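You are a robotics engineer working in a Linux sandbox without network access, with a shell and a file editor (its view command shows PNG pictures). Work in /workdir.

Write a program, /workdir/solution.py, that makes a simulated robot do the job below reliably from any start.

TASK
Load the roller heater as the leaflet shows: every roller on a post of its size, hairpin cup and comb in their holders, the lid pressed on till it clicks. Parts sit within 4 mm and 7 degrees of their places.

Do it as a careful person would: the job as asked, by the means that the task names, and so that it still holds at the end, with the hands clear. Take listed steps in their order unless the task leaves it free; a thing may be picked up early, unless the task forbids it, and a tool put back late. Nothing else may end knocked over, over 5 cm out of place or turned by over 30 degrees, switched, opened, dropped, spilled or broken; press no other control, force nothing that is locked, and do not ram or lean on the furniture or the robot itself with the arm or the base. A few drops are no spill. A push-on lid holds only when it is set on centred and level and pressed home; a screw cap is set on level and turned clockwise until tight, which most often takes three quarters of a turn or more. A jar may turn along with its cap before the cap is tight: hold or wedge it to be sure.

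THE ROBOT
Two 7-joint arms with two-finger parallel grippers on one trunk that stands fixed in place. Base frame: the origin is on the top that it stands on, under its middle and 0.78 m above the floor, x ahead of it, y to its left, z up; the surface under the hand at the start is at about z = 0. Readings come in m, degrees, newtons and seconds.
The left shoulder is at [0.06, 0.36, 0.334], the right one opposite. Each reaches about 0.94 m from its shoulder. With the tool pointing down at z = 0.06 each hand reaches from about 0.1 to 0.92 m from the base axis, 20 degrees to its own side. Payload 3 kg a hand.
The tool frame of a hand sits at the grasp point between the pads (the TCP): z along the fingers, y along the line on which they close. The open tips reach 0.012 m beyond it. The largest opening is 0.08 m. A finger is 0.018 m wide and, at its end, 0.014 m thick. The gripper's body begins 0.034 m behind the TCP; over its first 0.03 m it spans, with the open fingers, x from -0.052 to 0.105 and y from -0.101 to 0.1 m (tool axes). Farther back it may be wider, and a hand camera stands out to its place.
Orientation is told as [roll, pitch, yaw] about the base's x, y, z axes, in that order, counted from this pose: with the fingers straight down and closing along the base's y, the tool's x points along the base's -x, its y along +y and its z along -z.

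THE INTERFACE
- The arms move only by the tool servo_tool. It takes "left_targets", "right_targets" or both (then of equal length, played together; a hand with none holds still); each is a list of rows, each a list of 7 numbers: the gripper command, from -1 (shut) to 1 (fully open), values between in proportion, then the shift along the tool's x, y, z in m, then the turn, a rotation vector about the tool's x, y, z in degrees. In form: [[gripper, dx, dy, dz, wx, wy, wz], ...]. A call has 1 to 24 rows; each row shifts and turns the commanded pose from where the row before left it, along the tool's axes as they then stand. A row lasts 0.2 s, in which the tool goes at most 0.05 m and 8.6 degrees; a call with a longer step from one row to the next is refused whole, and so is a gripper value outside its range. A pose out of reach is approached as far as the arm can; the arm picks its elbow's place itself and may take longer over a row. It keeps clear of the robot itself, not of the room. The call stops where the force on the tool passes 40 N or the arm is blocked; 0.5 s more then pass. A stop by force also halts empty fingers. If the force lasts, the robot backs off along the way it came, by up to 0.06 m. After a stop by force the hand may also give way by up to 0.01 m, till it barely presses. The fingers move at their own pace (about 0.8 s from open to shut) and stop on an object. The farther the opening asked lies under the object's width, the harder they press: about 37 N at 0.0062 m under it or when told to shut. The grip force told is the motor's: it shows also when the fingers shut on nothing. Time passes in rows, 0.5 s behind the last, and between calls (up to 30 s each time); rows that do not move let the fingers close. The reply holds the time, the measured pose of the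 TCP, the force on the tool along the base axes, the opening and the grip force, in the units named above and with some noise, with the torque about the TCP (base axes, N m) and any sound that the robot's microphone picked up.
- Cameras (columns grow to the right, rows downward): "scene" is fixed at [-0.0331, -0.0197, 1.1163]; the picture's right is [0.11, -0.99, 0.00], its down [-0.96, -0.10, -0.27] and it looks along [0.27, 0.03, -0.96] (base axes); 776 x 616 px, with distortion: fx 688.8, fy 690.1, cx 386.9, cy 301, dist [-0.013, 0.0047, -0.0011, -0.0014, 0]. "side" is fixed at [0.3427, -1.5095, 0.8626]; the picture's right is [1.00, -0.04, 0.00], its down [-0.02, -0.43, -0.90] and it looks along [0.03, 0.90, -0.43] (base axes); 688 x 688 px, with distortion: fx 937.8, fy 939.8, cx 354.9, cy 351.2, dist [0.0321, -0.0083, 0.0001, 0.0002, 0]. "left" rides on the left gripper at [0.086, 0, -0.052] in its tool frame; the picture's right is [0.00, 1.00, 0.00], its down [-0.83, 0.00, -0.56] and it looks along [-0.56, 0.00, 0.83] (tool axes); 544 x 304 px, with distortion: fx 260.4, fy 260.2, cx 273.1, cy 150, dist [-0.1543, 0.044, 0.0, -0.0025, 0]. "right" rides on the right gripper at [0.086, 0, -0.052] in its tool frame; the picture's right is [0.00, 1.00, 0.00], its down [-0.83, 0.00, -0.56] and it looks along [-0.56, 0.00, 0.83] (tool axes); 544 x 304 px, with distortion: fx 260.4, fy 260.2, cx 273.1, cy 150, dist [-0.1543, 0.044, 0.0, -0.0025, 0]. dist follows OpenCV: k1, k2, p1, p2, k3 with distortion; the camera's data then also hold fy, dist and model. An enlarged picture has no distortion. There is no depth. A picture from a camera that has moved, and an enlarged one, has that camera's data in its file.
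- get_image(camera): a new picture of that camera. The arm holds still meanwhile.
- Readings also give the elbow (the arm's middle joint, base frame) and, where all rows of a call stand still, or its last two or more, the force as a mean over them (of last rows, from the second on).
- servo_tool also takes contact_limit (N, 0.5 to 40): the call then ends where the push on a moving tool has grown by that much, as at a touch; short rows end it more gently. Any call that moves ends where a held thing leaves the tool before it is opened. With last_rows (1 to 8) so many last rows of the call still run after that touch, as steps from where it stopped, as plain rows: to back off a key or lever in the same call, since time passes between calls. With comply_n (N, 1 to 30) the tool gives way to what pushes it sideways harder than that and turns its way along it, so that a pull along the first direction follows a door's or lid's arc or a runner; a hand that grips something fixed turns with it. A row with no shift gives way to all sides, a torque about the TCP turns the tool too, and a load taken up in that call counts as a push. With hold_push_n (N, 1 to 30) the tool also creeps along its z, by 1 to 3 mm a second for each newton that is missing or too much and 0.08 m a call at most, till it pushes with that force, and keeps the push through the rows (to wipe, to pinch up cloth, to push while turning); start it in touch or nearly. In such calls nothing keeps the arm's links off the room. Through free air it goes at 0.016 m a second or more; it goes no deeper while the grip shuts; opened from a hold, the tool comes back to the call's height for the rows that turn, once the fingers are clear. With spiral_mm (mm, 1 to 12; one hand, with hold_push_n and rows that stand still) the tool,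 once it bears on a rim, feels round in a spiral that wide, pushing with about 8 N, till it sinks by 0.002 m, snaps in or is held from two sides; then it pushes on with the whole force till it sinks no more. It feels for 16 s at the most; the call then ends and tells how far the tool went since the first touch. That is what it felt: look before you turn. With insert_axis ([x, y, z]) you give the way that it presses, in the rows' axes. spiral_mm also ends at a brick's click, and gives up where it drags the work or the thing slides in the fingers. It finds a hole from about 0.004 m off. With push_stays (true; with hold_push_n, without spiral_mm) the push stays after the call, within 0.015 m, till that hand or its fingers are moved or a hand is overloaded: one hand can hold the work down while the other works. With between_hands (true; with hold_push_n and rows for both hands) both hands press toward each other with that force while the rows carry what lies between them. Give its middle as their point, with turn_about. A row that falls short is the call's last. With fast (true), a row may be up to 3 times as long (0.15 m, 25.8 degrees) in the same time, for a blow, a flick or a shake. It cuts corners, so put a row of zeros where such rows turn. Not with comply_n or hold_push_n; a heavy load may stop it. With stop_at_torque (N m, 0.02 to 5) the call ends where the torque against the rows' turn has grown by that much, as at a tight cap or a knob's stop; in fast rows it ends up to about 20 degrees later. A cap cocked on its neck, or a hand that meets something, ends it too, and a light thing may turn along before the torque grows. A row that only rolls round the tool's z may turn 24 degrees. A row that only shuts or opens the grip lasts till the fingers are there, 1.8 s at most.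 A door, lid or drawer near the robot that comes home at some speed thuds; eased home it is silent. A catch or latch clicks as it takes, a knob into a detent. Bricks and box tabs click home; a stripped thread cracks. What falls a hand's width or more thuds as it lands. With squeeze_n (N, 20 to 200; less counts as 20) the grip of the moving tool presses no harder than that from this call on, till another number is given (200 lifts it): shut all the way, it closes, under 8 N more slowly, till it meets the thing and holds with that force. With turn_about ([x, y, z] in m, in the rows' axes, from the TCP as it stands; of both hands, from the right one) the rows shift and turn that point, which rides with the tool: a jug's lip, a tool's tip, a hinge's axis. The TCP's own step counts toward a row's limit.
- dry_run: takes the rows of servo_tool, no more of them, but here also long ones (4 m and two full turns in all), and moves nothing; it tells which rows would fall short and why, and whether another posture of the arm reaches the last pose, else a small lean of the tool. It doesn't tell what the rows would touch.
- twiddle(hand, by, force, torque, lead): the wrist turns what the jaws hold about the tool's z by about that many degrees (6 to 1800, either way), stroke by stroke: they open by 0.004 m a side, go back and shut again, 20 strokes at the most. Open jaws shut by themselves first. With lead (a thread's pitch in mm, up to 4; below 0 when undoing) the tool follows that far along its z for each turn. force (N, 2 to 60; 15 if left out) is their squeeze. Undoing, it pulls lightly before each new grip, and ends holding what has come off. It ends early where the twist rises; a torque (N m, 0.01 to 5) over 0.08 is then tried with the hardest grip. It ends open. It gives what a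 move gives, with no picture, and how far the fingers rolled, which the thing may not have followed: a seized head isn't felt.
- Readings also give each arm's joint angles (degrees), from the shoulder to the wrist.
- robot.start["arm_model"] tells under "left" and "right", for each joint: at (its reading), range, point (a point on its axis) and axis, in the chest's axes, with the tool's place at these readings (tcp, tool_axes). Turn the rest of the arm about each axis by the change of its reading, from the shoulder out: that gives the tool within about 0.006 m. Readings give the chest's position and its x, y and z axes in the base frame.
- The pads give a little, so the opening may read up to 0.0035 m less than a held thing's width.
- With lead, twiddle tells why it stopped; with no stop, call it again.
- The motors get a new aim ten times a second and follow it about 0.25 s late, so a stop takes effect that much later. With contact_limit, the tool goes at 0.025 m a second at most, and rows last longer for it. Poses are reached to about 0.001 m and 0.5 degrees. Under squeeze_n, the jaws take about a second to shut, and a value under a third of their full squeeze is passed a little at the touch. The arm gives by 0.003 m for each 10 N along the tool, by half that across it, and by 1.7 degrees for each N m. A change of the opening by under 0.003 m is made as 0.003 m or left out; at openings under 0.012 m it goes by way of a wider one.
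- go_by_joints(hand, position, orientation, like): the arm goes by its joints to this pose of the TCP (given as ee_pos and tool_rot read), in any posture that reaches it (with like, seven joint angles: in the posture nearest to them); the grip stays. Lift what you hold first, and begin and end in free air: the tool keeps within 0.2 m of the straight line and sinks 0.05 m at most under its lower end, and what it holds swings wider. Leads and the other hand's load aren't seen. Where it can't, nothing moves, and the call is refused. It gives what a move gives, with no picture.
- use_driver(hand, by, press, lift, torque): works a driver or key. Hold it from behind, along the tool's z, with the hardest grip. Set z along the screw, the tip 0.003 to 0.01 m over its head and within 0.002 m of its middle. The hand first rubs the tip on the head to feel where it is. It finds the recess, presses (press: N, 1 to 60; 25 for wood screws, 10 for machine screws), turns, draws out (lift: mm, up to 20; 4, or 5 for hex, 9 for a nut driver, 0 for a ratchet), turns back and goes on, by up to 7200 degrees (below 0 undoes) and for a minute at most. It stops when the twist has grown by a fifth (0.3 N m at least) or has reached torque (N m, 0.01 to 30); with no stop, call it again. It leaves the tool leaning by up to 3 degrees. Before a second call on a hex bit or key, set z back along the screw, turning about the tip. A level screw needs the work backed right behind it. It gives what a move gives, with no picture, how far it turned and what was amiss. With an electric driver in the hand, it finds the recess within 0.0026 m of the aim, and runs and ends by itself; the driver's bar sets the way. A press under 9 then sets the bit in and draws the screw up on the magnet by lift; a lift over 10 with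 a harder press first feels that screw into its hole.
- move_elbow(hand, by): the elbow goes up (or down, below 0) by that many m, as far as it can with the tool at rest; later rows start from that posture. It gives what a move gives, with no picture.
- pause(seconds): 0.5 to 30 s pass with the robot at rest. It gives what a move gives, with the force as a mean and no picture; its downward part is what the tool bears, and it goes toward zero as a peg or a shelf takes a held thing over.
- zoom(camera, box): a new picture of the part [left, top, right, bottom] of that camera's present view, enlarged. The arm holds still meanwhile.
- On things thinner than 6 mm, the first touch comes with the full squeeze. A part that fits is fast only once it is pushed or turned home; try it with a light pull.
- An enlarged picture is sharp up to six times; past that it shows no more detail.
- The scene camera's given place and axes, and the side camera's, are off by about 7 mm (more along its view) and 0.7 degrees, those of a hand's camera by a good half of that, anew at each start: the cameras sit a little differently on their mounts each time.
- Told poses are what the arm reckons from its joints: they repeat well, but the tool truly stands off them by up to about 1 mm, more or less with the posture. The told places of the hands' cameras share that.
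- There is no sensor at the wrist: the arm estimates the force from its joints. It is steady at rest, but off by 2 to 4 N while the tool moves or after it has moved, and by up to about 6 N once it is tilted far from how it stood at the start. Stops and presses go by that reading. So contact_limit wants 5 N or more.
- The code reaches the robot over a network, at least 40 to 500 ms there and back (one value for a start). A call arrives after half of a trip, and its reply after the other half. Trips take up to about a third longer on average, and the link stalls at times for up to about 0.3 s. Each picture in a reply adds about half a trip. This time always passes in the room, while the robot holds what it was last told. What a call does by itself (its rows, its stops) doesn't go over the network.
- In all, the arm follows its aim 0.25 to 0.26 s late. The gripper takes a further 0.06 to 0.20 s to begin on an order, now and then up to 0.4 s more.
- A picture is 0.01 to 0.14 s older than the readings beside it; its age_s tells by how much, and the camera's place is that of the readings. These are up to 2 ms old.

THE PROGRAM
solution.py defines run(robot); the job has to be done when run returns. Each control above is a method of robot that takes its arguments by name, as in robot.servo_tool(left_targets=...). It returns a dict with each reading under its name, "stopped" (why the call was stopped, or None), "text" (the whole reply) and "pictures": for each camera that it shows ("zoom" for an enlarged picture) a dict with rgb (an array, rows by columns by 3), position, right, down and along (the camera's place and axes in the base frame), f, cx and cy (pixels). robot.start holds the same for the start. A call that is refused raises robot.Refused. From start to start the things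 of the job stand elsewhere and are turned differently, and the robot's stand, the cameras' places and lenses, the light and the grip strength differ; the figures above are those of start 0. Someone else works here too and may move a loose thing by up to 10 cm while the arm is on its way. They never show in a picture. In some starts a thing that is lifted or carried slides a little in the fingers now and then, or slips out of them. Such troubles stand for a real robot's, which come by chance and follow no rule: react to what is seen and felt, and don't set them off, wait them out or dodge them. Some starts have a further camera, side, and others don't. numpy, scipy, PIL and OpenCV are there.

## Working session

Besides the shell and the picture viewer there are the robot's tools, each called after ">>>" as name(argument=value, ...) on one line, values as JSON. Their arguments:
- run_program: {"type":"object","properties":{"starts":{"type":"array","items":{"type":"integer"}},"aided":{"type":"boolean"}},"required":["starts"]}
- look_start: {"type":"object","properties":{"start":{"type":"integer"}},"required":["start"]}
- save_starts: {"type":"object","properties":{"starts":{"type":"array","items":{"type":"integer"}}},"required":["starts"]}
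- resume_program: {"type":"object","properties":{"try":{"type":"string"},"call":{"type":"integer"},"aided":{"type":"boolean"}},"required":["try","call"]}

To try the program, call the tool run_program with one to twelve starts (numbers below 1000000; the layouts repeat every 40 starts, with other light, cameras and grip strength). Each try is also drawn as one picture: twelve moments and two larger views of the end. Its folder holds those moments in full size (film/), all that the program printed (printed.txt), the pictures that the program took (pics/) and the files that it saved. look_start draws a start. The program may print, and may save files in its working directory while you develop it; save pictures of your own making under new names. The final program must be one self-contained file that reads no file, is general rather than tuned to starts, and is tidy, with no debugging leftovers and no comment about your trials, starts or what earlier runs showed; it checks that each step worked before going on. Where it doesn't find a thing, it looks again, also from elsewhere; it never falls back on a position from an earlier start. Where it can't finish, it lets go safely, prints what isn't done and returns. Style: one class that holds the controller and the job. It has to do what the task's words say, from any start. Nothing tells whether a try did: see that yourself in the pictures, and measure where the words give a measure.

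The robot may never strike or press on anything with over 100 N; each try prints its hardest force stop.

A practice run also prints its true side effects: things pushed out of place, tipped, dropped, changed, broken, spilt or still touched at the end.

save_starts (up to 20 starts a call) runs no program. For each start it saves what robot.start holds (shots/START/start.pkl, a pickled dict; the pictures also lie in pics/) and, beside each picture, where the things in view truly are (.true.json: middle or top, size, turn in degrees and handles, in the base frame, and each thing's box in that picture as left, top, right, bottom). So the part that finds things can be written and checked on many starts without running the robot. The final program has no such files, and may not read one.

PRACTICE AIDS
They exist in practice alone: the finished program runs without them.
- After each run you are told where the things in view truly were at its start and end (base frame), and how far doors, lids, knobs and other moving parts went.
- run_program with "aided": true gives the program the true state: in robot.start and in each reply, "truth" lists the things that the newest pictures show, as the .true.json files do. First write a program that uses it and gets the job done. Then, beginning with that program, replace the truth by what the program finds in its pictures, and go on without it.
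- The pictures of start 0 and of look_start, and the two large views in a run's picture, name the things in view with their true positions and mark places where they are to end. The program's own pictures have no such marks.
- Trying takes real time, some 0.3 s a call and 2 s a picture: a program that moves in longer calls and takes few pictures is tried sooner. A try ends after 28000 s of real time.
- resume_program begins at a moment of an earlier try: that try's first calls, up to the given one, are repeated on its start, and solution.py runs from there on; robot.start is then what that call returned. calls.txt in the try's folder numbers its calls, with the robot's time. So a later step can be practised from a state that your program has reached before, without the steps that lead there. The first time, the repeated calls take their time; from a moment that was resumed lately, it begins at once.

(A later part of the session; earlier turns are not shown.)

```bash
cd /workdir; cat src/c_motion.py src/d_plan.py
```

```text
class RollerLoader:
    """Finds the heater and its parts, plans clear arm motions and loads the parts one by one."""

    def __init__(self, robot):
        self.robot = robot
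        self.state = dict(robot.start)
        self.arms = {hand: make_arm(robot.start, hand) for hand in HANDS}
        self.feet = [block(np.eye(4), arm.points[0], 0.077, 0.077, 0.12, True) for arm in self.arms.values()]
        self.feet.append(block(np.eye(4), (0, 0), 0.055, 0.055, 0.12, True))
        self.opening = {hand: 0.08 for hand in HANDS}
        self.aim = {hand: self.tool(hand) for hand in HANDS}
        self.load = {hand: None for hand in HANDS}
        self.mounts = {camera: np.eye(4) for camera in ("scene", *HANDS)}
        self.whites = {camera: np.ones(3) for camera in self.mounts}
        self.heater = None
        self.mat = None
        self.things = []
        self.prepared = False
        self.written_off = 0
        self.setbacks = 0
        self.attempt = None
        self.failures = []
        self.clicked = False
        self.random = np.random.default_rng(0)

    # ------------------------------------------------------------ readings and plain moves

    def joints(self, hand):
        return np.radians(self.state[hand + "_joint angles"])

    def tool(self, hand):
        rot = Rotation.from_euler("xyz", self.state[hand + "_tool_rot"], degrees=True).as_matrix()
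        return pose(self.state[hand + "_ee_pos"], rot) @ DOWN

    def width(self, hand):
        return self.state[hand + "_gripper_width"]

    def call(self, control, **arguments):
        try:
            reply = getattr(self.robot, control)(**arguments)
        except self.robot.Refused as refusal:
            raise Setback(f"{control} was refused: {refusal}") from None
        self.state.update(reply)
        self.clicked |= any("heard" in line and ("snap" in line or "click" in line)
                            for line in reply["text"].splitlines())
        return reply

    def rows(self, hand, goal, step):
        """Rows that take the tool straight to the goal."""
        grip = float(np.clip(self.opening[hand] / 0.04 - 1, -1, 1))
        distance, angle = apart(self.aim[hand], goal)
        aims = [between(self.aim[hand], goal, part) for part in np.linspace(0, 1, int(max(distance / step, angle / 6)) + 2)]
        changes = [inv(a) @ b for a, b in zip(aims, aims[1:])]
        return [[grip, *change[:3, 3].tolist(), *np.degrees(rotvec(change[:3, :3])).tolist()] for change in changes]

    def note_aim(self, hand, aim, play):
        """Keeps track of the commanded pose after a move, and checks that the load is still held."""
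        distance, angle = apart(self.tool(hand), aim)
        self.aim[hand] = aim if distance < play and angle < 2.5 else self.tool(hand)
        self.check_load(hand)

    def servo(self, hand, goal, step=0.025, **options):
        """Moves the tool straight to the goal; tells why it stopped, or None."""
        begin, rows, stopped = self.aim[hand], self.rows(hand, goal, step), None
        while rows and not stopped:
            stopped = self.call("servo_tool", **{hand + "_targets": rows[:24]}, **options)["stopped"]
            rows = rows[24:]
        if stopped:
            way, gone = (end[:3, 3] - begin[:3, 3] for end in (goal, self.tool(hand)))
            goal = between(begin, goal, np.clip(way @ gone / (way @ way + 1e-12), 0, 1))
        self.note_aim(hand, goal, 0.002 if stopped else 0.004)
        return stopped

    def move(self, hand, goal, step=0.025, **options):
        """A straight move that has to arrive."""
        stopped = self.servo(hand, goal, step, **options)
        distance, angle = apart(self.tool(hand), goal)
        if stopped or distance > 0.004 or angle > 2.5:
            raise Setback(f"the {hand} hand ended {distance * 1000:.0f} mm from its goal ({stopped})")

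    def grip(self, hand, opening, **options):
        if abs(opening - self.opening[hand]) > 1e-4:
            self.opening[hand] = opening
            self.servo(hand, self.aim[hand], **options)

    def reachable(self, hand, goal):
        return "fall short" not in self.call("dry_run", **{hand + "_targets": self.rows(hand, goal, 0.04)})["text"]

    # ------------------------------------------------------------ clearance

    def height_at(self, spots):
        """The height of the table, the mat or the heater under the spots."""
        heights = np.zeros(spots.shape[:-1])
        for frame, half, _ in [(self.mat, np.r_[MAT, 0], False), *heater_solids(self.heater)[:2]]:
            over = (np.abs((spots - frame[:3, 3]) @ frame[:3, :2]) < half[:2]).all(-1)
            heights = np.where(over, frame[2, 3] + half[2], heights)
        return heights

    def surroundings(self):
        """The leaflet that leans back behind the mat, and the iron and the open case beside it."""
        sheet = self.mat @ pose([0.185, 0, -MAT_TOP]) @ spun(15, Y) @ pose([0.05, 0, 0.13])
        return [(sheet, np.array([0.05, 0.5, 0.145]), False), block(self.mat, (0.11, -0.6), 0.15, 0.135, 0.08),
                block(self.mat, (0.13, -0.6), 0.13, 0.1, 0.155), block(self.mat, (0.1, -0.8), 0.25, 0.18, 0.2),
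                block(self.mat, (0.3, -0.9), 0.1, 0.28, 0.46), block(self.mat, (0.65, 0), 0.2, 2.0, 1.5)]

    def solids(self, without=()):
        """Everything that stands in the room, but for the given things and what the hands hold."""
        if self.heater is None:
            return [block(np.eye(4), (1.15, 0), 1.0, 2.0, 0.3)]
        beside = any(self.height_at(thing.frame[:3, 3]) == 0 for thing in without)
        without = [*without, *(load.thing for load in self.load.values() if load)]
        solids = heater_solids(self.heater)
        for thing in self.things:
            if not any(thing is other for other in without):
                solids += thing_solids(thing.kind, thing.frame)
        # What a thing is taken from is sunk a little, so that the fingers may come close to it.
        solids += [(pose([0, 0, -1.008]), np.array([3.0, 3.0, 1.0]), False),
                   (moved(self.mat, ((MAT_RIM if beside else -0.008) - 0.05) * Z), np.r_[MAT, 0.05], False)]
        return solids + self.surroundings()

    def body(self, hand, q, opening, load=None):
        """Spheres over the arm, the hand and its load: centres, radii and the links they ride on."""
        arm = self.arms[hand]
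        frames = link_frames(arm, q)
        balls = hand_spheres(opening)
        riders = np.full(len(balls), 7)
        if load:
            extra = placed_spheres(load.thing.kind, load.grip)
            balls = np.vstack([balls, extra])
            riders = np.r_[riders, np.full(len(extra), 8)]
        links = frames[..., arm.link, :, :]
        centres = np.concatenate([apply(links[..., :3, :3], arm.centres) + links[..., :3, 3],
                                  place_points(frames[..., 7, :, :] @ arm.tool, balls[:, :3])], -2)
        return centres, np.r_[arm.radii, balls[:, 3]], np.r_[arm.link, riders]

    def guarded(self, centres, radii):
        """Below zero where the robot would refuse to bring a hand so near to its own feet."""
        room = gap(centres, radii, self.feet) - 0.031
        return np.where(room > 0, 1.0, room)

    def clearance(self, hand, q, solids, load=None, opening=None, mates=None, bare=False):
        """For each posture of the other arm and each of this one, the least gap to the room and to the robot.

        With bare, the hand's own gap to the room is left to the caller."""
        other = OTHER[hand]
        centres, radii, link = self.body(hand, q, self.opening[hand] if opening is None else opening, load)
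        outer, end, upper = link >= 3, link >= 6, (link == 1) | (link == 2)
        exposed = outer & (link < 7) if bare else outer
        own = norm(centres[:, end, None] - centres[:, None, upper], axis=-1) - radii[end, None] - radii[upper]
        least = np.min([gap(centres[:, exposed], radii[exposed], solids), own.min((1, 2)) - 0.01,
                        self.guarded(centres[:, link == 7], radii[link == 7]),
                        sphere_gap(centres[:, outer], radii[outer], MAST[:, :3], MAST[:, 3] + 0.01),
                        sphere_gap(centres[:, end], radii[end], centres[0, link == 0], radii[link == 0] + 0.005)], 0)
        gaps = []
        for mate in [self.joints(other)] if mates is None else mates:
            others, sizes, links = self.body(other, mate, 0.04)
            sizes = sizes + np.select([links == 0, links < 7], [0.01, 0.025], -0.005)
            gaps.append(np.minimum(least, sphere_gap(centres[:, outer], radii[outer], others, sizes)))
        return np.array(gaps)

    def hand_gap(self, tools, opening, solids):
        balls = hand_spheres(opening)
        centres, radii = place_points(tools, balls[:, :3]), balls[:, 3]
        return np.min([gap(centres, radii, solids), sphere_gap(centres, radii, MAST[:, :3], MAST[:, 3]),
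                       self.guarded(centres, radii)], 0)

    def approach(self, hand, goal, above, solids, mates, limit=np.inf):
        """The best posture from which the tool goes straight from above to the goal, with one for the other arm."""
        arm, best = self.arms[hand], None
        q = postures(arm, goal) if limit > 0.5 else np.empty((0, 7))
        q = q[effort(arm, q) < limit]
        if not len(q):
            return None
        q = q[np.argsort(effort(arm, q))[:30]]
        strain, room = effort(arm, q), self.clearance(hand, q, solids, None, 0.04, mates, True).max(0)
        cost = strain + 50 * np.maximum(0, 0.03 - room)
        for i in [i for i in np.argsort(cost) if room[i] > 0][:9:2]:
            path = follow(arm, q[i], above) if cost[i] < limit else None
            if path is None:
                continue
            rooms = self.clearance(hand, path, solids, None, 0.04, mates, True).min(1)
            costs = strain[i] + 50 * np.maximum(0, 0.03 - rooms) + 0.3 * (np.arange(len(mates)) > 0)
            k = np.where(rooms > 0, costs, np.inf).argmin()
            if rooms[k] > 0 and costs[k] < limit:
                best = SimpleNamespace(hand=hand, goal=goal, above=above, q=path[-1], low=q[i], mate=mates[k],
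                                       cost=costs[k], room=rooms[k])
                limit = best.cost - 0.3
        return best

    # ------------------------------------------------------------ moves through free air

    def route(self, hand, goal, margin):
        """Postures by which the arm gets to the goal posture and keeps a margin to everything, or None."""
        arm, load, solids = self.arms[hand], self.load[hand], self.solids()
        ends = np.array([self.joints(hand), goal])
        slack = self.clearance(hand, ends, solids, load)[0] - 0.002
        if slack[1] < -0.008:
            return None
        level = load and load.thing.kind in ("cup", "lid")
        play = min(0.02, limit_room(arm, ends[0]) - 0.01)

        def tilt(q):
            return np.degrees(np.arccos(np.clip((tool_pose(arm, q) @ load.grip)[:, 2, 2], -1, 1)))

        def clear(q):
            need = np.minimum(margin, (slack + 2 * margin * cdist(q, ends)).min(1))
            free = (self.clearance(hand, q, solids, load)[0] >= need) & (limit_room(arm, q) > play)
            return free & (tilt(q) < tilt(ends).max() + 18) if level else free

        def passable(a, b):
            return clear(np.linspace(a, b, int(np.abs(b - a).max() / 0.04) + 2)).all()

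        if passable(*ends):
            return [goal]
        stops = [READY]
        for q, shift in product([*ends, ends.mean(0)], (0.04, 0.08, 0.14)):
            tool = tool_pose(arm, q)
            paths = (follow(arm, q, aim) for aim in (moved(tool, shift * Z), tool @ pose(-shift * Z)))
            stops += [path[-1] for path in paths if path is not None]
        mixes = self.random.dirichlet(np.full(len(stops), 0.15), 150) @ np.array(stops)
        stops = np.vstack([stops, mixes + self.random.normal(0, 1, (150, 7)) * np.linspace(0, 0.5, 150)[:, None]])
        stops = np.vstack([ends, stops[clear(stops)]])
        lengths, checked = cdist(stops, stops) + 0.4, set()
        for _ in range(600):
            before = dijkstra(lengths, indices=1, return_predecessors=True)[1]
            path = [0]
            while before[path[-1]] >= 0:
                path.append(before[path[-1]])
            if len(path) == 1:
                break
            for a, b in sorted(set(zip(path, path[1:])) - checked, key=min):
                if not passable(stops[a], stops[b]):
                    lengths[a, b] = lengths[b, a] = np.inf
                    break
                checked.add((a, b))
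            else:
                return list(stops[path[1:]])
        return None

    def swing_to(self, hand, end):
        """Goes straight by the joints to a posture; tells whether the robot took that on."""
        trace = tool_pose(self.arms[hand], np.linspace(self.joints(hand), end, 15))
        aim, trace = trace[-1], trace[:, :3, 3]
        bulge = norm(trace - np.linspace(trace[0], trace[-1], 15), axis=1).max()
        if bulge > 0.17 or trace[:, 2].min() < min(trace[0, 2], trace[-1, 2]) - 0.04:
            return False
        angles = Rotation.from_matrix((aim @ DOWN)[:3, :3]).as_euler("xyz", degrees=True)
        try:
            stopped = self.call("go_by_joints", hand=hand, position=aim[:3, 3].tolist(), orientation=angles.tolist(),
                                like=np.degrees(end).tolist())["stopped"]
        except Setback:
            return False
        self.note_aim(hand, aim, 0 if stopped else 0.01)
        if stopped or apart(self.tool(hand), aim)[0] > 0.01:
            raise Setback(f"the {hand} arm was stopped on its way ({stopped})")
        return True

    def leg(self, hand, begin, end):
        """One leg of a route. If the robot declines it, it is halved, and once it is short, steered by the tool."""
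        if self.swing_to(hand, end):
            return
        if np.abs(end - begin).max() > 0.25:
            self.leg(hand, begin, (begin + end) / 2)
            self.leg(hand, (begin + end) / 2, end)
        else:
            self.move(hand, tool_pose(self.arms[hand], end))

    def travel(self, hand, goal):
        if np.abs(goal - self.joints(hand)).max() <= 0.03:
            return
        stops = self.route(hand, goal, 0.02) or self.route(hand, goal, 0.006)
        if not stops:
            raise Setback(f"no clear way for the {hand} arm")
        for stop in stops:
            self.leg(hand, self.joints(hand), stop)

    def arrange(self, hand, goal, mate):
        """Brings the other arm to the posture mate and then this one to its goal."""
        other = OTHER[hand]
        if np.abs(mate - self.joints(other)).max() > 0.03:
            beside = norm((self.tool(hand)[:3, 3] - self.arms[other].points[0])[:2]) < 0.3
            if beside or self.clearance(other, np.linspace(self.joints(other), mate, 20), []).min() < 0.01:
                self.travel(hand, READY)
            self.travel(other, mate)
        self.travel(hand, goal)

    def begin(self, plan):
        """Takes the arms to where a plan starts."""
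        self.attempt = plan
        self.arrange(plan.hand, plan.q, plan.mate)

    def check_load(self, hand):
        load = self.load[hand]
        lost = f"({hand} hand): the held thing left" in (self.state.get("stopped") or "")
        if load and (lost or self.width(hand) < 0.5 * load.width):
            self.load[hand] = None
            raise Setback(f"the {load.thing.kind} part slipped out of the {hand} hand")

    # ------------------------------------------------------------ planning grasps and placings

    def best_way(self, hands, tools, costs, opening, solids, heights, least_gap):
        """The best way to bring a hand straight down to one of the tool poses, or None.

        The costs are given per pose, or per pose and hand. Ways like those that have failed are put last."""
        tools, best, bar = np.array(tools), None, np.inf
        room = np.min([self.hand_gap(moved(tools, lift * Z), opening, solids) for lift in (0, 0.01, 0.025, 0.05)], 0)
        costs = costs.reshape(len(tools), -1) + np.outer(tightness(room), np.ones(len(hands)))
        ranks = np.where(room[:, None] > least_gap, costs, np.inf)
        for failure in self.failures:
            unlike = ((((tools - failure.goal)[:, :3]) / [0.8, 0.8, 0.8, 0.05]) ** 2).sum((1, 2))
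            ranks += np.outer(4 * np.exp(-unlike), [hand == failure.hand for hand in hands])
        order = [divmod(k, len(hands)) for k in np.argsort(ranks, None, "stable") if ranks.flat[k] < np.inf]
        for i, h in order[:500]:
            for lower, height in enumerate(heights):
                above, rank = moved(tools[i], height * Z), ranks[i, h] + 0.5 * lower
                mates = [self.joints(OTHER[hands[h]]), *PARKS] if self.load[hands[h]] else PARKS
                plan = self.approach(hands[h], tools[i], above, solids, mates, bar - rank)
                if plan:
                    best, bar = plan, plan.cost + rank - 0.2
                    best.index, best.gap, best.cost = i, room[i], plan.cost + costs[i, h]
                    break
        return best

    def pick(self, thing, grasps, without=()):
        """The best way to take the thing with one of the grasps, or None."""
        if not grasps:
            return None
        frames, costs = (np.array(column) for column in zip(*grasps))
        tools, opening = thing.frame @ frames, span(thing.kind, frames[0]) + 0.016
        tips = place_points(tools, [(0.009 * x, (opening / 2 + 0.014) * y, 0.012) for x, y in product((-1, 1), repeat=2)])
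        fit = ((tips[..., 2] - self.height_at(tips)).min(1) > 0.002) & (np.abs(tools[:, 2, 1]) < 0.25)
        frames, solids = frames[fit], self.solids([thing, *without])
        plan = self.best_way(HANDS, tools[fit], costs[fit], opening, solids, (0.11, 0.075, 0.05), 0.002) if fit.any() else None
        if plan:
            plan.thing, plan.grasp, plan.opening, plan.clear_of = thing, frames[plan.index], opening, None
        return plan

    def seat_frame(self, kind, index):
        return self.heater @ pose(np.add(SEATS[kind][index], HALF[kind][2] * Z))

    def free_seats(self, kind):
        taken = {thing.seat for thing in self.things if thing.kind == kind}
        return [index for index in range(len(SEATS[kind])) if index not in taken]

    def seat_choices(self, kind, grip):
        """Free seats, turns and heights of release for a held thing, with the tool's poses and their costs."""
        spins = (0, 180) if kind in FLAT else range(0, 360, 15)
        lean = np.degrees(np.arccos(np.clip(-grip[2, 2], -1, 1)))
        choices = list(product(self.free_seats(kind), spins, RELEASE.get(kind, (0, 0.012)))) if lean < 52 else []
        tools = [moved(self.seat_frame(kind, seat), lift * Z) @ spun(spin) @ inv(grip) for seat, spin, lift in choices]
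        return choices, np.array(tools), np.array([0.5 * seat + 250 * lift + lean / 12 for seat, _, lift in choices])

    def seating(self, hand):
        """The best way to bring what the hand holds to a free seat, or None."""
        thing, grip = self.load[hand].thing, self.load[hand].grip
        choices, tools, costs = self.seat_choices(thing.kind, grip)
        height = CARRY_HEIGHT - MAT_TOP - SEATS[thing.kind][0][2]
        opening = self.load[hand].breadth + 0.006
        plan = choices and self.best_way([hand], tools, costs, opening, self.solids(), (height,), 0.001)
        if plan:
            plan.seat, plan.spin, plan.lift = choices[plan.index]
        return plan

    def rated_grasps(self, thing):
        """Grasps with each hand's cost of what follows: going to the seat, passing the thing on, or setting it down."""
        kind, solids, extras, rated = thing.kind, self.solids([thing]), {}, []
        if kind == "cup" and abs(thing.frame[2, 2]) < 0.7:
            return [(grasp, cost + (PASSING_COST if can_stand(kind, grasp) else PASSING_COST + DETOUR_COST))
                    for grasp, cost in grasps_on(kind, thing.frame)]
        for grasp, cost in grasps_on(kind, thing.frame):
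            grip = settled(kind, inv(grasp))
            key = tuple(np.round(grip[:3, 2:], 3).ravel())
            if key not in extras:
                _, tools, costs = self.seat_choices(kind, grip)
                room = self.hand_gap(tools, span(kind, grasp) + 0.006, solids) if len(tools) else costs
                indirect = min([*(PASSING_COST + extra for _, extra in takeovers(kind, inv(grip))),
                                np.inf if kind == "comb" else DETOUR_COST])
                costs = np.where(room > 0.003, costs + tightness(room), np.inf)
                order = [i for i in np.argsort(costs) if costs[i] < indirect]
                extras[key] = np.array([next((costs[i] for i in order if kind not in FLAT or len(postures(arm, tools[i]))),
                                             indirect) for arm in self.arms.values()])
            if extras[key].min() < np.inf:
                rated.append((grasp, cost + extras[key]))
        return rated

    def choose(self, things):
        """A way to take one of the things, or else to take away something that is in the way."""
        choices = [(thing, self.rated_grasps(thing)) for thing in things]
        choices += [(thing, lengthwise_grasps(thing.kind, thing.frame)) for thing in things]
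        best = None
        for thing, grasps in choices:
            plan = self.pick(thing, grasps)
            if plan and plan.cost < EASY:
                return plan
            best = plan if plan and (not best or plan.cost < best.cost) else best
        for (thing, grasps), other in product(choices, self.things):
            near = apart(thing.frame, other.frame)[0] < 0.1 + HALF[other.kind][0]
            if near and other.seat is None and other is not thing and other.kind != "comb":
                extra = PASSING_COST if other.kind == "lid" else DETOUR_COST
                wanted = self.pick(thing, grasps, [other])
                if wanted and (not best or wanted.cost + extra < best.cost):
                    plan = self.pick(other, grasps_on(other.kind, other.frame))
                    if plan:
                        best, plan.clear_of, plan.cost = plan, wanted, wanted.cost + extra
        if not best:
            raise Setback(f"no way to take the {things[0].kind} part")
        return best

    def meeting(self, giver):
        """The best postures of both arms for passing the load to the other hand, or None."""
        taker, solids = OTHER[giver], self.solids()
        grasp = inv(self.load[giver].grip)
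        tops = sorted(takeovers(self.load[giver].thing.kind, grasp), key=lambda top: top[1])[:8]
        choices, best = [], None
        for top, extra in tops * (240 // max(len(tops), 1)):
            # The two tools form a V, which is headed, tilted and placed at random.
            up = -unit(grasp[:3, 2] + top[:3, 2] - 0.05 * grasp[:3, 0])
            side = unit(np.cross(up, grasp[:3, 2] - top[:3, 2]))
            vee = pose(np.zeros(3), np.column_stack([np.cross(side, up), side, up]))
            x, y, z, heading, tilt, roll = self.random.uniform([-0.07, -0.15, 0.18, 0, -30, -15],
                                                               [0.02, 0.15, 0.26, 360, 30, 15])
            # Hands that face each other need more room under them.
            z += 0.2 * (grasp[:3, 2] @ top[:3, 2] < -0.85)
            frame = pose([self.mat[0, 3] + x, y, z]) @ spun(heading) @ spun(tilt, Y) @ spun(roll, X) @ inv(vee)
            if self.hand_gap(frame @ np.array([grasp, top]), 0.05, solids).min() > 0.02:
                strains = [effort(self.arms[hand], postures(self.arms[hand], frame @ tool)).min(initial=99)
                           for hand, tool in ((giver, grasp), (taker, top))]
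                choices.append((sum(strains) + extra, extra, frame, top))
        for bound, extra, frame, top in sorted(choices, key=lambda choice: choice[0])[:100]:
            if bound > (best.cost - 0.3 if best else 99):
                break
            offer = self.approach(giver, frame @ grasp, frame @ grasp @ pose(-0.07 * Z), solids, [PARK])
            take = offer and self.approach(taker, frame @ top, frame @ top @ pose(-0.07 * Z), solids, [offer.low])
            if take and (not best or offer.cost + take.cost + extra < best.cost):
                ways_out = [self.clearance(a.hand, np.linspace(a.q, PARK, 30), solids, None, 0.05, [b.low]).min()
                            for a, b in ((offer, take), (take, offer))]
                if min(ways_out) > 0.01:
                    best = SimpleNamespace(offer=offer, take=take, top=top, cost=offer.cost + take.cost + extra)
        return best

    def resting(self, hand, lying):
        """The best way to stand or lay the load on a free part of the mat, or None."""
        load, solids = self.load[hand], self.solids()
        kind, old = load.thing.kind, load.thing.frame
        up = -unit(load.grip[2, :3] * [1, 1, 0])
        rest = np.array([Z, np.cross(up, Z), up]) if lying else turn(Z, np.arctan2(old[1, 0], old[0, 0]))
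        height = HALF[kind][0 if lying else 2]
        spots = np.array([pose(spot, rest) for spot in place_points(self.mat, list(product(
            np.linspace(-0.105, 0.09, 14), np.linspace(-0.39, 0.39, 40), [height])))])
        balls = thing_spheres(kind)
        centres = place_points(spots, balls[:, :3])
        room = gap(centres, balls[:, 3], [solid for solid in solids if solid[0][2, 3] > 0])
        room = np.minimum(room, gap(centres, balls[:, 3], self.feet) - 0.05)
        room[(np.abs(place_points(inv(self.mat), centres)[..., :2]) > MAT).any((1, 2))] = 0
        if load.clear_of:
            wanted = hand_spheres(load.clear_of.opening)
            for tool in (load.clear_of.goal, moved(load.clear_of.goal, 0.04 * Z)):
                room = np.minimum(room, sphere_gap(centres, balls[:, 3], place_points(tool, wanted[:, :3]), wanted[:, 3]))
        costs = 4 * norm(spots[:, :3, 3] - old[:3, 3], axis=1) - 60 * np.minimum(room, 0.02 if kind == "lid" else 0.08)
        best = [i for i in np.argsort(costs) if room[i] > 0.008][:60]
        if not best:
            return None
        spins = [0] if kind == "lid" else range(0, 360, 30)
        frames = np.array([pose(spots[i, :3, 3]) @ spun(spin) @ pose((0, 0, 0), spots[i, :3, :3])
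                           for i in best for spin in spins])
        costs = np.repeat(costs[best], len(spins))
        if lying:
            again = pose(-0.019 * Z) @ from_above(kind, frames[0])
            if kind == "cup":
                again = min((choice for choice in grasps_on(kind, frames[0]) if can_stand(kind, choice[0])),
                            key=lambda choice: choice[1] - choice[0][2, 3])[0]
                costs += [min(effort(arm, postures(arm, tool)).min(initial=9) for arm in self.arms.values())
                          for tool in frames @ again]
            costs += tightness(self.hand_gap(frames @ again, 2 * height + 0.016, solids))
        heights = (0.03,) if kind == "lid" else (0.08, 0.05)
        return self.best_way([hand], frames @ inv(load.grip), costs, min(0.08, load.breadth + 0.012), solids, heights, 0.002)
```

```bash
cd /workdir; cat src/e_sight.py
```

```text
    # ------------------------------------------------------------ pictures and fitting

    def as_view(self, camera, picture):
        balls = [np.column_stack(self.body(hand, self.joints(hand), self.width(hand))[:2]) for hand in HANDS]
        told = pose(picture["position"], Rotation.from_matrix(
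            np.column_stack([picture[axis] for axis in ("right", "down", "along")])).as_matrix())
        return SimpleNamespace(camera=camera, told=told, frame=told @ self.mounts[camera], white=self.whites[camera],
                               rgb=cv2.GaussianBlur(np.asarray(picture["rgb"], np.float32), (0, 0), 0.7),
                               focus=np.array([picture["f"], picture.get("fy", picture["f"])]),
                               centre=np.array([picture["cx"], picture["cy"]]), dist=picture.get("dist", np.zeros(5)),
                               robot=np.vstack(balls))

    def look(self, camera):
        return self.as_view(camera, self.call("get_image", camera=camera)["pictures"][camera])

    def tiles(self):
        """Enlarged pictures from the scene camera that cover the mat and its surroundings."""
        whole, views = self.as_view("scene", self.robot.start["pictures"]["scene"]), []
        for spot in place_points(self.mat, [(-0.04, y, 0.03) for y in (0.39, 0.13, -0.13, -0.39)]):
            middle, half = pixels(whole, spot), 0.25 * whole.focus[0] / norm(spot - whole.frame[:3, 3])
            middle = np.clip(middle, half, np.array(whole.rgb.shape[1::-1]) - half)
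            box = np.r_[middle - half, middle + half].astype(int).tolist()
            views.append(self.as_view("scene", self.call("zoom", camera="scene", box=box)["pictures"]["zoom"]))
        return views

    def peek(self, hands, targets, spins, leans, distance):
        """Takes a hand to where its camera looks at one of the targets; gives that view, or None."""
        choices = list(product(targets, spins, leans))
        tools = [viewpoint(target, distance, spin, lean) for target, spin, lean in choices]
        costs = np.array([abs(lean - leans[0]) / 15 for _, _, lean in choices])
        plan = self.best_way(hands, tools, costs, 0.08, self.solids(), (0,), 0.02)
        if not plan:
            return None
        self.begin(plan)
        return self.look(plan.hand)

    def holder(self, thing):
        return next((hand for hand in HANDS if self.load[hand] and self.load[hand].thing is thing), None)

    def screens(self, view, thing):
        """Spheres over all that may hide the thing in a view."""
        balls = [view.robot]
        for other in self.things:
            hand = self.holder(other)
            if other is not thing:
                balls.append(placed_spheres(other.kind, self.tool(hand) @ self.load[hand].grip if hand else other.frame))
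        return np.vstack(balls)

    def judge(self, thing, frame, views):
        """How well the views bear out the thing at this frame, and how much of it the best of them shows."""
        marks, seen, tinted = [], 0, thing is HEATER
        share = 0.5 if any(thing is known for known in self.things) else 1.0
        for view in views:
            edge = edge_marks(view, thing.kind, frame, 0.0014)
            used = edge.shown & edge.inside & ~hidden(view.frame[:3, 3], edge.points, self.screens(view, thing))
            marks.extend(edge.marks[used])
            seen = max(seen, used.sum() / max(edge.shown.sum(), 1))
            for index, piece in enumerate(LOOKS[thing.kind]):
                coloured = has_colour(edge.inner[used & (edge.pieces == index)], piece.colour, share)
                tinted |= coloured.sum() > max(3, 0.35 * len(coloured))
        return np.mean(marks or 0) * (1 if tinted else 0.3), seen

    def fit(self, thing, frame, views, spread, reach, axes=np.eye(3), cameras=()):
        """Moves the frame until the thing's contour lies on the edges in the views.

        The spread tells how far it may shift along and turn about the axes. The mounts of the given cameras are fitted too."""
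        spread = np.concatenate([spread, *(MOUNT_SPREAD[int(camera == "scene")] for camera in cameras)])
        mounts = [np.r_[self.mounts[camera][:3, 3], rotvec(self.mounts[camera][:3, :3])] for camera in cameras]
        total, screens = np.concatenate([np.zeros(6), *mounts]) / spread, [self.screens(view, thing) for view in views]
        for width in np.geomspace(reach, 0.0015, 5):
            rows, misses, noises = [], [], []
            for view, balls in zip(views, screens):
                view.frame = view.told @ self.mounts[view.camera]
                points, normals, _ = edge_matches(view, thing.kind, frame, width, balls)
                rays, rot = points - view.frame[:3, 3], view.frame[:3, :3]
                blocks = [normals @ axes, np.cross(points - frame[:3, 3], normals) @ axes]
                for camera in cameras:
                    blocks += [-part @ rot * (camera == view.camera) for part in (normals, np.cross(rays, normals))]
                rows.append(np.hstack(blocks) * spread)
                misses.append(dot(normals, rays))
                noises.append(0.0005 + norm(rays, axis=1) / view.focus[0])
            rows, misses, noises = (np.concatenate(part) for part in (rows, misses, noises))
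            change = np.zeros(len(spread))
            for scale in np.geomspace(width, width / 4, 6):
                weights = 1 / (1 + ((misses + rows @ change) / scale) ** 2) ** 2 / noises ** 2
                change = -np.linalg.solve(rows.T * weights @ rows + np.eye(len(spread)), rows.T * weights @ misses + total)
            total += change
            change *= spread
            around = pose(frame[:3, 3], axes)
            frame = around @ nudge(change[:6]) @ inv(around) @ frame
            for i, camera in enumerate(cameras, 1):
                self.mounts[camera] = self.mounts[camera] @ nudge(change[6 * i:6 * i + 6])
            for view in views:
                view.frame = view.told @ self.mounts[view.camera]
        return frame

    def closed_end(self, thing, frame, view):
        """1 where the view shows that a round thing's closed end is its frame's top, -1 where its foot, else 0."""
        eye, end = view.frame[:3, 3], HALF[thing.kind][2]
        side = np.sign((eye - frame[:3, 3]) @ frame[:3, 2])
        steps = np.linspace(-0.3, 0.3, 5) * HALF[thing.kind][0]
        face = place_points(frame, list(product(steps, steps, [side * end])))
        rgb, inside = colours_at(view, face[None])
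        shown = inside[0] & ~hidden(eye, face, self.screens(view, thing))
        if side * unit(eye - face.mean(0)) @ frame[:3, 2] < 0.3 or shown.mean() < 0.8:
            return 0
        # A roller's open end has no colour; the cup's is mottled by the hairpins.
        tints = tint(rgb[0, shown], LOOKS[thing.kind][0].colour)
        if thing.kind == "cup":
            return side * np.sign(np.median(tints) - 2.5 * np.ptp(np.percentile(tints, (5, 95))))
        return side if np.median(tints) > 0.18 else -side if np.percentile(np.abs(tints), 90) < 0.1 else 0

    def rest(self, thing, frame, views, reach):
        """Fits a thing that rests near this frame: its new frame, score, how much of it shows, whether its ends are told."""
        leaning = thing.kind in ROUND and 0.12 < abs(frame[2, 2]) < 0.97
        rolling = thing.kind in ROLLERS or abs(frame[2, 2]) < 0.7
        spread = LEANING if leaning else ROLLED if rolling else ROCKING if thing.kind == "lid" else ON_GROUND
        frame, told = self.fit(thing, frame, views, spread, reach, frame[:3, :3] if thing.kind == "lid" else np.eye(3)), 0
        if abs(frame[2, 2]) < 0.09:
            sink = self.height_at(frame[:3, 3]) + HALF[thing.kind][0] - frame[2, 3]
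            if abs(sink) < 0.006:
                frame = self.fit(thing, moved(frame, sink * Z), views, LEVEL, 0.003)
        if leaning or abs(frame[2, 2]) < 0.7:
            told = sum(self.closed_end(thing, frame, view) for view in views)
            frame = frame @ spun(180 * (told > 0 if thing.kind == "cup" else told < 0), X)
        elif thing.kind in ROUND and frame[2, 2] > np.cos(np.radians(5)):
            frame = pose(frame[:3, 3])
        score, seen = self.judge(thing, frame, views)
        return SimpleNamespace(frame=frame, score=score, seen=seen, told=told != 0)

    def place(self, thing, frame, views, reach):
        """The best fit of a thing near this frame. One that lies across the mat's edge is also tried aslant."""
        views = [view for view in views if edge_marks(view, thing.kind, frame, 0).inside.any()]
        if not views:
            return SimpleNamespace(frame=frame, score=0, seen=0, told=False)
        guesses = [frame]
        if abs(frame[2, 2]) < 0.12:
            radius, _, end = HALF[thing.kind]
            ends = place_points(frame, [-end * Z, end * Z])
            ends[:, 2] = self.height_at(ends) + radius
            if 0 < np.ptp(ends[:, 2]) < 0.02:
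                guesses.append(along_axis(ends.mean(0), unit(ends[1] - ends[0])))
        return max((self.rest(thing, guess, views, reach) for guess in guesses), key=lambda fit: fit.score)

    # ------------------------------------------------------------ finding things

    def ground(self, kind):
        """A grid of spots on whatever a thing of this kind may rest on."""
        spots = np.stack([*np.mgrid[-0.05:0.65:0.003, -0.75:0.75:0.003], np.zeros((234, 500))], -1)
        spots[..., 2] = MAT_TOP if kind == "heater" else self.height_at(spots)
        return spots

    def missing(self, kind):
        return len(SEATS[kind]) - sum(thing.kind == kind for thing in self.things)

    def find_heater(self, views):
        ground = self.ground("heater")
        fits = [self.place(HEATER, frame, views, 0.006) for view in views for frame in likely_frames(view, "heater", ground, 3)]
        best = max((fit for fit in fits if fit.seen > SEEN), key=lambda fit: fit.score, default=None)
        return best.frame if best and best.score > 0.5 else None

    def search(self, views, leaning=False):
        """Looks in the views for the things that are not known, and takes the best matches that do not overlap.

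        What is still missing then is looked for as leaning on something, which takes plainer evidence."""
        found = []
        for kind in filter(self.missing, ROUND if leaning else SEATS):
            ground, count = self.ground(kind), self.missing(kind) + 3
            frames = [frame for view in views for frame in likely_frames(view, kind, ground, count, leaning)]
            frames += [self.seat_frame(kind, seat) for seat in self.free_seats(kind)]
            for frame in frames:
                thing = SimpleNamespace(kind=kind, frame=frame, seat=None, told=False)
                if not self.overlaps(thing):
                    fit = self.place(thing, frame, views, 0.004)
                    thing.frame, thing.told = fit.frame, fit.told
                    found += [thing] if fit.score > FOUND / 2 else []
        while found:
            scores, seen = np.array([self.judge(thing, thing.frame, views) for thing in found]).T
            sure = (scores > FOUND + 0.1 * leaning) & (seen > SEEN + 0.4 * leaning)
            if not sure.any():
                break
            best = (sure * scores * (3 + seen)).argmax()
            self.settle(found[best], found[best].frame)
            self.things.append(found[best])
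            found = [thing for thing in found if self.missing(thing.kind) and not self.overlaps(thing)]
        if not leaning:
            self.search(views, leaning=True)

    def overlaps(self, thing):
        balls = placed_spheres(thing.kind, thing.frame)
        others = [other for other in self.things if not self.holder(other) and (thing.kind == "lid") == (other.kind == "lid")]
        solids = [thing_solids(other.kind, other.frame)[0] for other in others]
        return gap(balls[:, :3], balls[:, 3], solids) < -0.005 or gap(thing.frame[None, :3, 3], 0, self.surroundings()) < 0

    def settle(self, thing, frame):
        """Notes where a thing is and whether that is one of its seats."""
        thing.frame, thing.seat = frame, None
        for index in range(len(SEATS[thing.kind])):
            seat = self.seat_frame(thing.kind, index)
            near = norm(frame[:3, 3] - seat[:3, 3]) < (0.004 if thing.kind == "comb" else 0.006)
            square = thing.kind not in FLAT or abs(frame[:3, 1] @ seat[:3, 1]) > np.cos(np.radians(4))
            if near and square and frame[2, 2] > 0.98 and (thing.kind != "lid" or self.clicked):
                thing.frame, thing.seat = seat, index

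    def recheck(self, things, views):
        """Fits known things anew, and forgets and returns those that the views show to be gone."""
        gone = []
        for thing in things:
            if thing.seat is not None and self.judge(thing, thing.frame, views)[0] > STILL_SEATED.get(thing.kind, 0.2):
                continue
            fit = self.place(thing, thing.frame, views, 0.005)
            if fit.seen > SEEN and fit.score > FOUND - 0.1:
                self.settle(thing, fit.frame)
                thing.told |= fit.told
            elif fit.seen > SEEN + 0.2:
                gone.append(thing)
        self.things = [thing for thing in self.things if not any(thing is other for other in gone)]
        return gone

    def move_heater(self, frame):
        self.heater = frame
        for thing in self.things:
            if thing.seat is not None:
                thing.frame = self.seat_frame(thing.kind, thing.seat)

    def sight_heater(self, views):
        """Follows the heater if it has been moved."""
        fit = self.place(HEATER, self.heater, views, 0.006)
        if fit.seen > SEEN / 2 and fit.score < 0.4:
            frame = self.find_heater(self.tiles())
            if frame is not None and apart(frame, self.heater)[0] > 0.003:
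                self.move_heater(frame)
                raise Setback("the heater has been moved")
        elif fit.score > self.judge(HEATER, self.heater, views)[0] + 0.05:
            self.move_heater(fit.frame)

    def balance(self, views):
        """Sets each camera's white by the bare front of the heater."""
        plain = place_points(self.heater, [[(x, y, BASE[2]) for x in (-0.103, -0.068) for y in np.linspace(-0.12, 0.12, 9)]])
        for camera in self.whites:
            samples = (colours_at(view, plain) for view in views if view.camera == camera)
            white = np.median(np.vstack([np.ones((1, 3)), *(rgb[inside & (rgb.max(-1) < 245)] for rgb, inside in samples)]), 0)
            self.whites[camera] *= (white + 6) / (white + 6).mean()

    def prepare(self):
        """Finds the heater and the mat, and looks at the heater from several sides."""
        self.heater, self.things = None, []
        self.park(PARKS[self.setbacks % 3])
        view = self.look("scene")
        rough = self.find_heater([view])
        if rough is None:
            raise Setback("the heater is not to be seen")
        self.heater = self.fit(HEATER, rough, [view], LEVEL, 0.008, cameras=["scene"])
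        self.mat = self.fit(PAD, self.heater @ pose(0.028 * X), [view], LEVEL, 0.03)
        tiles = self.tiles()
        self.balance(tiles)
        self.search(tiles)
        views = [self.peek([hand], [self.heater[:3, 3] + 0.04 * Z], range(spin - 30, spin + 31, 20), [lean], distance)
                 for hand, (distance, spin, lean) in product(HANDS, SIDES)]
        self.calibrate(tiles, [view for view in views if view])

    def calibrate(self, tiles, views):
        """Fits the heater's place and the mounts of all cameras to the views of it."""
        found = (self.find_heater([view]) for view in views)
        heater = next((frame for frame in found if frame is not None), None)
        if heater is None:
            raise Setback("the hands' cameras do not find the heater")
        shift = heater @ inv(self.heater)
        self.heater, self.mat, self.things = moved(heater, (MAT_TOP - heater[2, 3]) * Z), shift @ self.mat, []
        self.mounts["scene"] = inv(tiles[0].told) @ shift @ tiles[0].frame
        self.balance(views)
        for reach in (0.014, 0.004):
            self.heater = self.fit(HEATER, self.heater, views + tiles, LEVEL, reach, cameras=list(self.mounts))
        self.mat = self.fit(PAD, moved(self.mat, (MAT_TOP - self.mat[2, 3]) * Z), tiles, LEVEL, 0.012)
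        if min(self.judge(HEATER, self.heater, [view for view in views if view.camera == hand])[0] for hand in HANDS) < FOUND:
            raise Setback("the cameras do not agree on the heater")
        self.prepared = True

    def survey(self, views):
        """Checks on everything in the scene camera's views; what these do not show, the hands look for."""
        self.sight_heater(views)
        cover = [thing for thing in self.things if thing.kind == "lid" and apart(thing.frame, self.heater)[0] < 0.12]
        self.recheck(cover or self.things, views)
        if not self.free_seats("lid"):
            return
        self.search(views)
        if all(thing.seat is not None or thing.kind == "lid" for thing in self.things):
            self.written_off = 0
        spots = place_points(self.mat, list(product((-0.2, -0.03, 0.14), (-0.48, -0.3, -0.1, 0.1, 0.3, 0.48), [0.03])))
        around = np.array(list(product((-0.06, 0, 0.06), (-0.06, 0, 0.06), [0])))
        shade = [hidden(views[0].frame[:3, 3], spot + around, views[0].robot).sum() for spot in spots]
        for spot in spots[np.argsort(np.negative(shade), kind="stable")]:
            if sum(map(self.missing, SEATS)) <= self.written_off:
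                break
            view = self.peek(HANDS, [spot], range(0, 360, 30), (15, 0, 30, -15), 0.27)
            known = len(self.things)
            self.search([view] if view else [])
            self.recheck(self.things[known:], views)
        self.written_off = sum(map(self.missing, SEATS))

    def inspect(self, thing):
        """Looks at the ends of a lying thing until it is plain which is the closed one."""
        heading = np.degrees(np.arctan2(thing.frame[1, 2], thing.frame[0, 2]))
        thing.told &= not self.setbacks
        for spins, distance in product([(0, 180, 25, -25, 155, 205), (0, 35, -35), (180, 145, 215)], (0.22, 0.3)):
            if thing.told:
                return
            view = self.peek(HANDS, [thing.frame[:3, 3]], heading + np.array(spins), (-12, 0, -24), distance)
            if view and self.recheck([thing], [view]):
                self.search([view])
                raise Setback(f"the {thing.kind} part is not where it was")
        if not thing.told:
            raise Setback(f"the ends of the {thing.kind} part are not to be seen")

    def check_comb(self, comb, views=()):
        """Looks at the comb from the side, as one of its ends may rest on its holder's rim; tells whether it does."""
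        heading = np.degrees(np.arctan2(comb.frame[1, 0], comb.frame[0, 0]))
        view = self.peek(HANDS, [comb.frame[:3, 3]], heading + np.array([0, 180, 25, -25, 155, 205]), (-12, 0), 0.22)
        if not view:
            return False
        views, spread = [*views, view], ASKEW if comb.seat is None else IN_SLOT
        guesses = [comb.frame @ pose([0, shift * end, 0.007 * abs(end)]) @ spun(6.7 * end, X)
                   for end, shift in ((0, 0), *product((1, -1), (0.002, 0.008)))]
        frames = [self.fit(comb, frame, views, spread, 0.005, comb.frame[:3, :3]) for frame in guesses]
        scores = [self.judge(comb, frame, views)[0] for frame in frames]
        tipped = max(scores) > max(FOUND, scores[0] + 0.1)
        if tipped or comb.seat is None and scores[0] > FOUND:
            comb.frame, comb.seat = frames[np.argmax(scores)], None
        return tipped

    def sight(self, thing, views, required=True):
        """Fits the thing that is to be taken, and its neighbours, to the views from close by."""
        before = thing.frame
        fit = self.place(thing, thing.frame, views, 0.007)
        if thing.kind == "comb":
            # The hand sees the comb end-on, which tells little about its place along its length.
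            fit.frame = fit.frame @ pose((inv(fit.frame) @ before)[1, 3] * Y)
        score, seen = self.judge(thing, fit.frame, views[-1:])
        if score < FOUND - 0.1 and (required or seen > SEEN) or fit.frame[:3, 2] @ before[:3, 2] < 0:
            thing.frame = fit.frame if score > FOUND else before
            raise Setback(f"the {thing.kind} part is not as it was")
        if seen > SEEN / 2:
            thing.frame = fit.frame
        near = [other for other in self.things if other is not thing and other.seat is None
                and apart(other.frame, before)[0] < 0.1]
        if not self.setbacks and self.recheck(near, views[-1:]):
            raise Setback(f"something near the {thing.kind} part has been moved")

    def sight_load(self, hand, views):
        """Follows the load if it has slid in the fingers; after a setback, also checks which way round a roller is held."""
        load, tool = self.load[hand], self.tool(hand)
        before = tool @ load.grip
        frame = self.fit(load.thing, before, views, IN_FINGERS, 0.008, tool[:3, :3])
        if self.judge(load.thing, frame, views)[0] > max(FOUND - 0.1, self.judge(load.thing, before, views)[0] + 0.05):
            load.grip = settled(load.thing.kind, inv(tool) @ frame)
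        if self.setbacks and load.thing.kind in ROLLERS:
            if sum(self.closed_end(load.thing, tool @ load.grip, view) for view in views) < 0:
                load.grip, load.passed = load.grip @ spun(180, X), False
                raise Setback(f"the {load.thing.kind} part is held the other way round")
```

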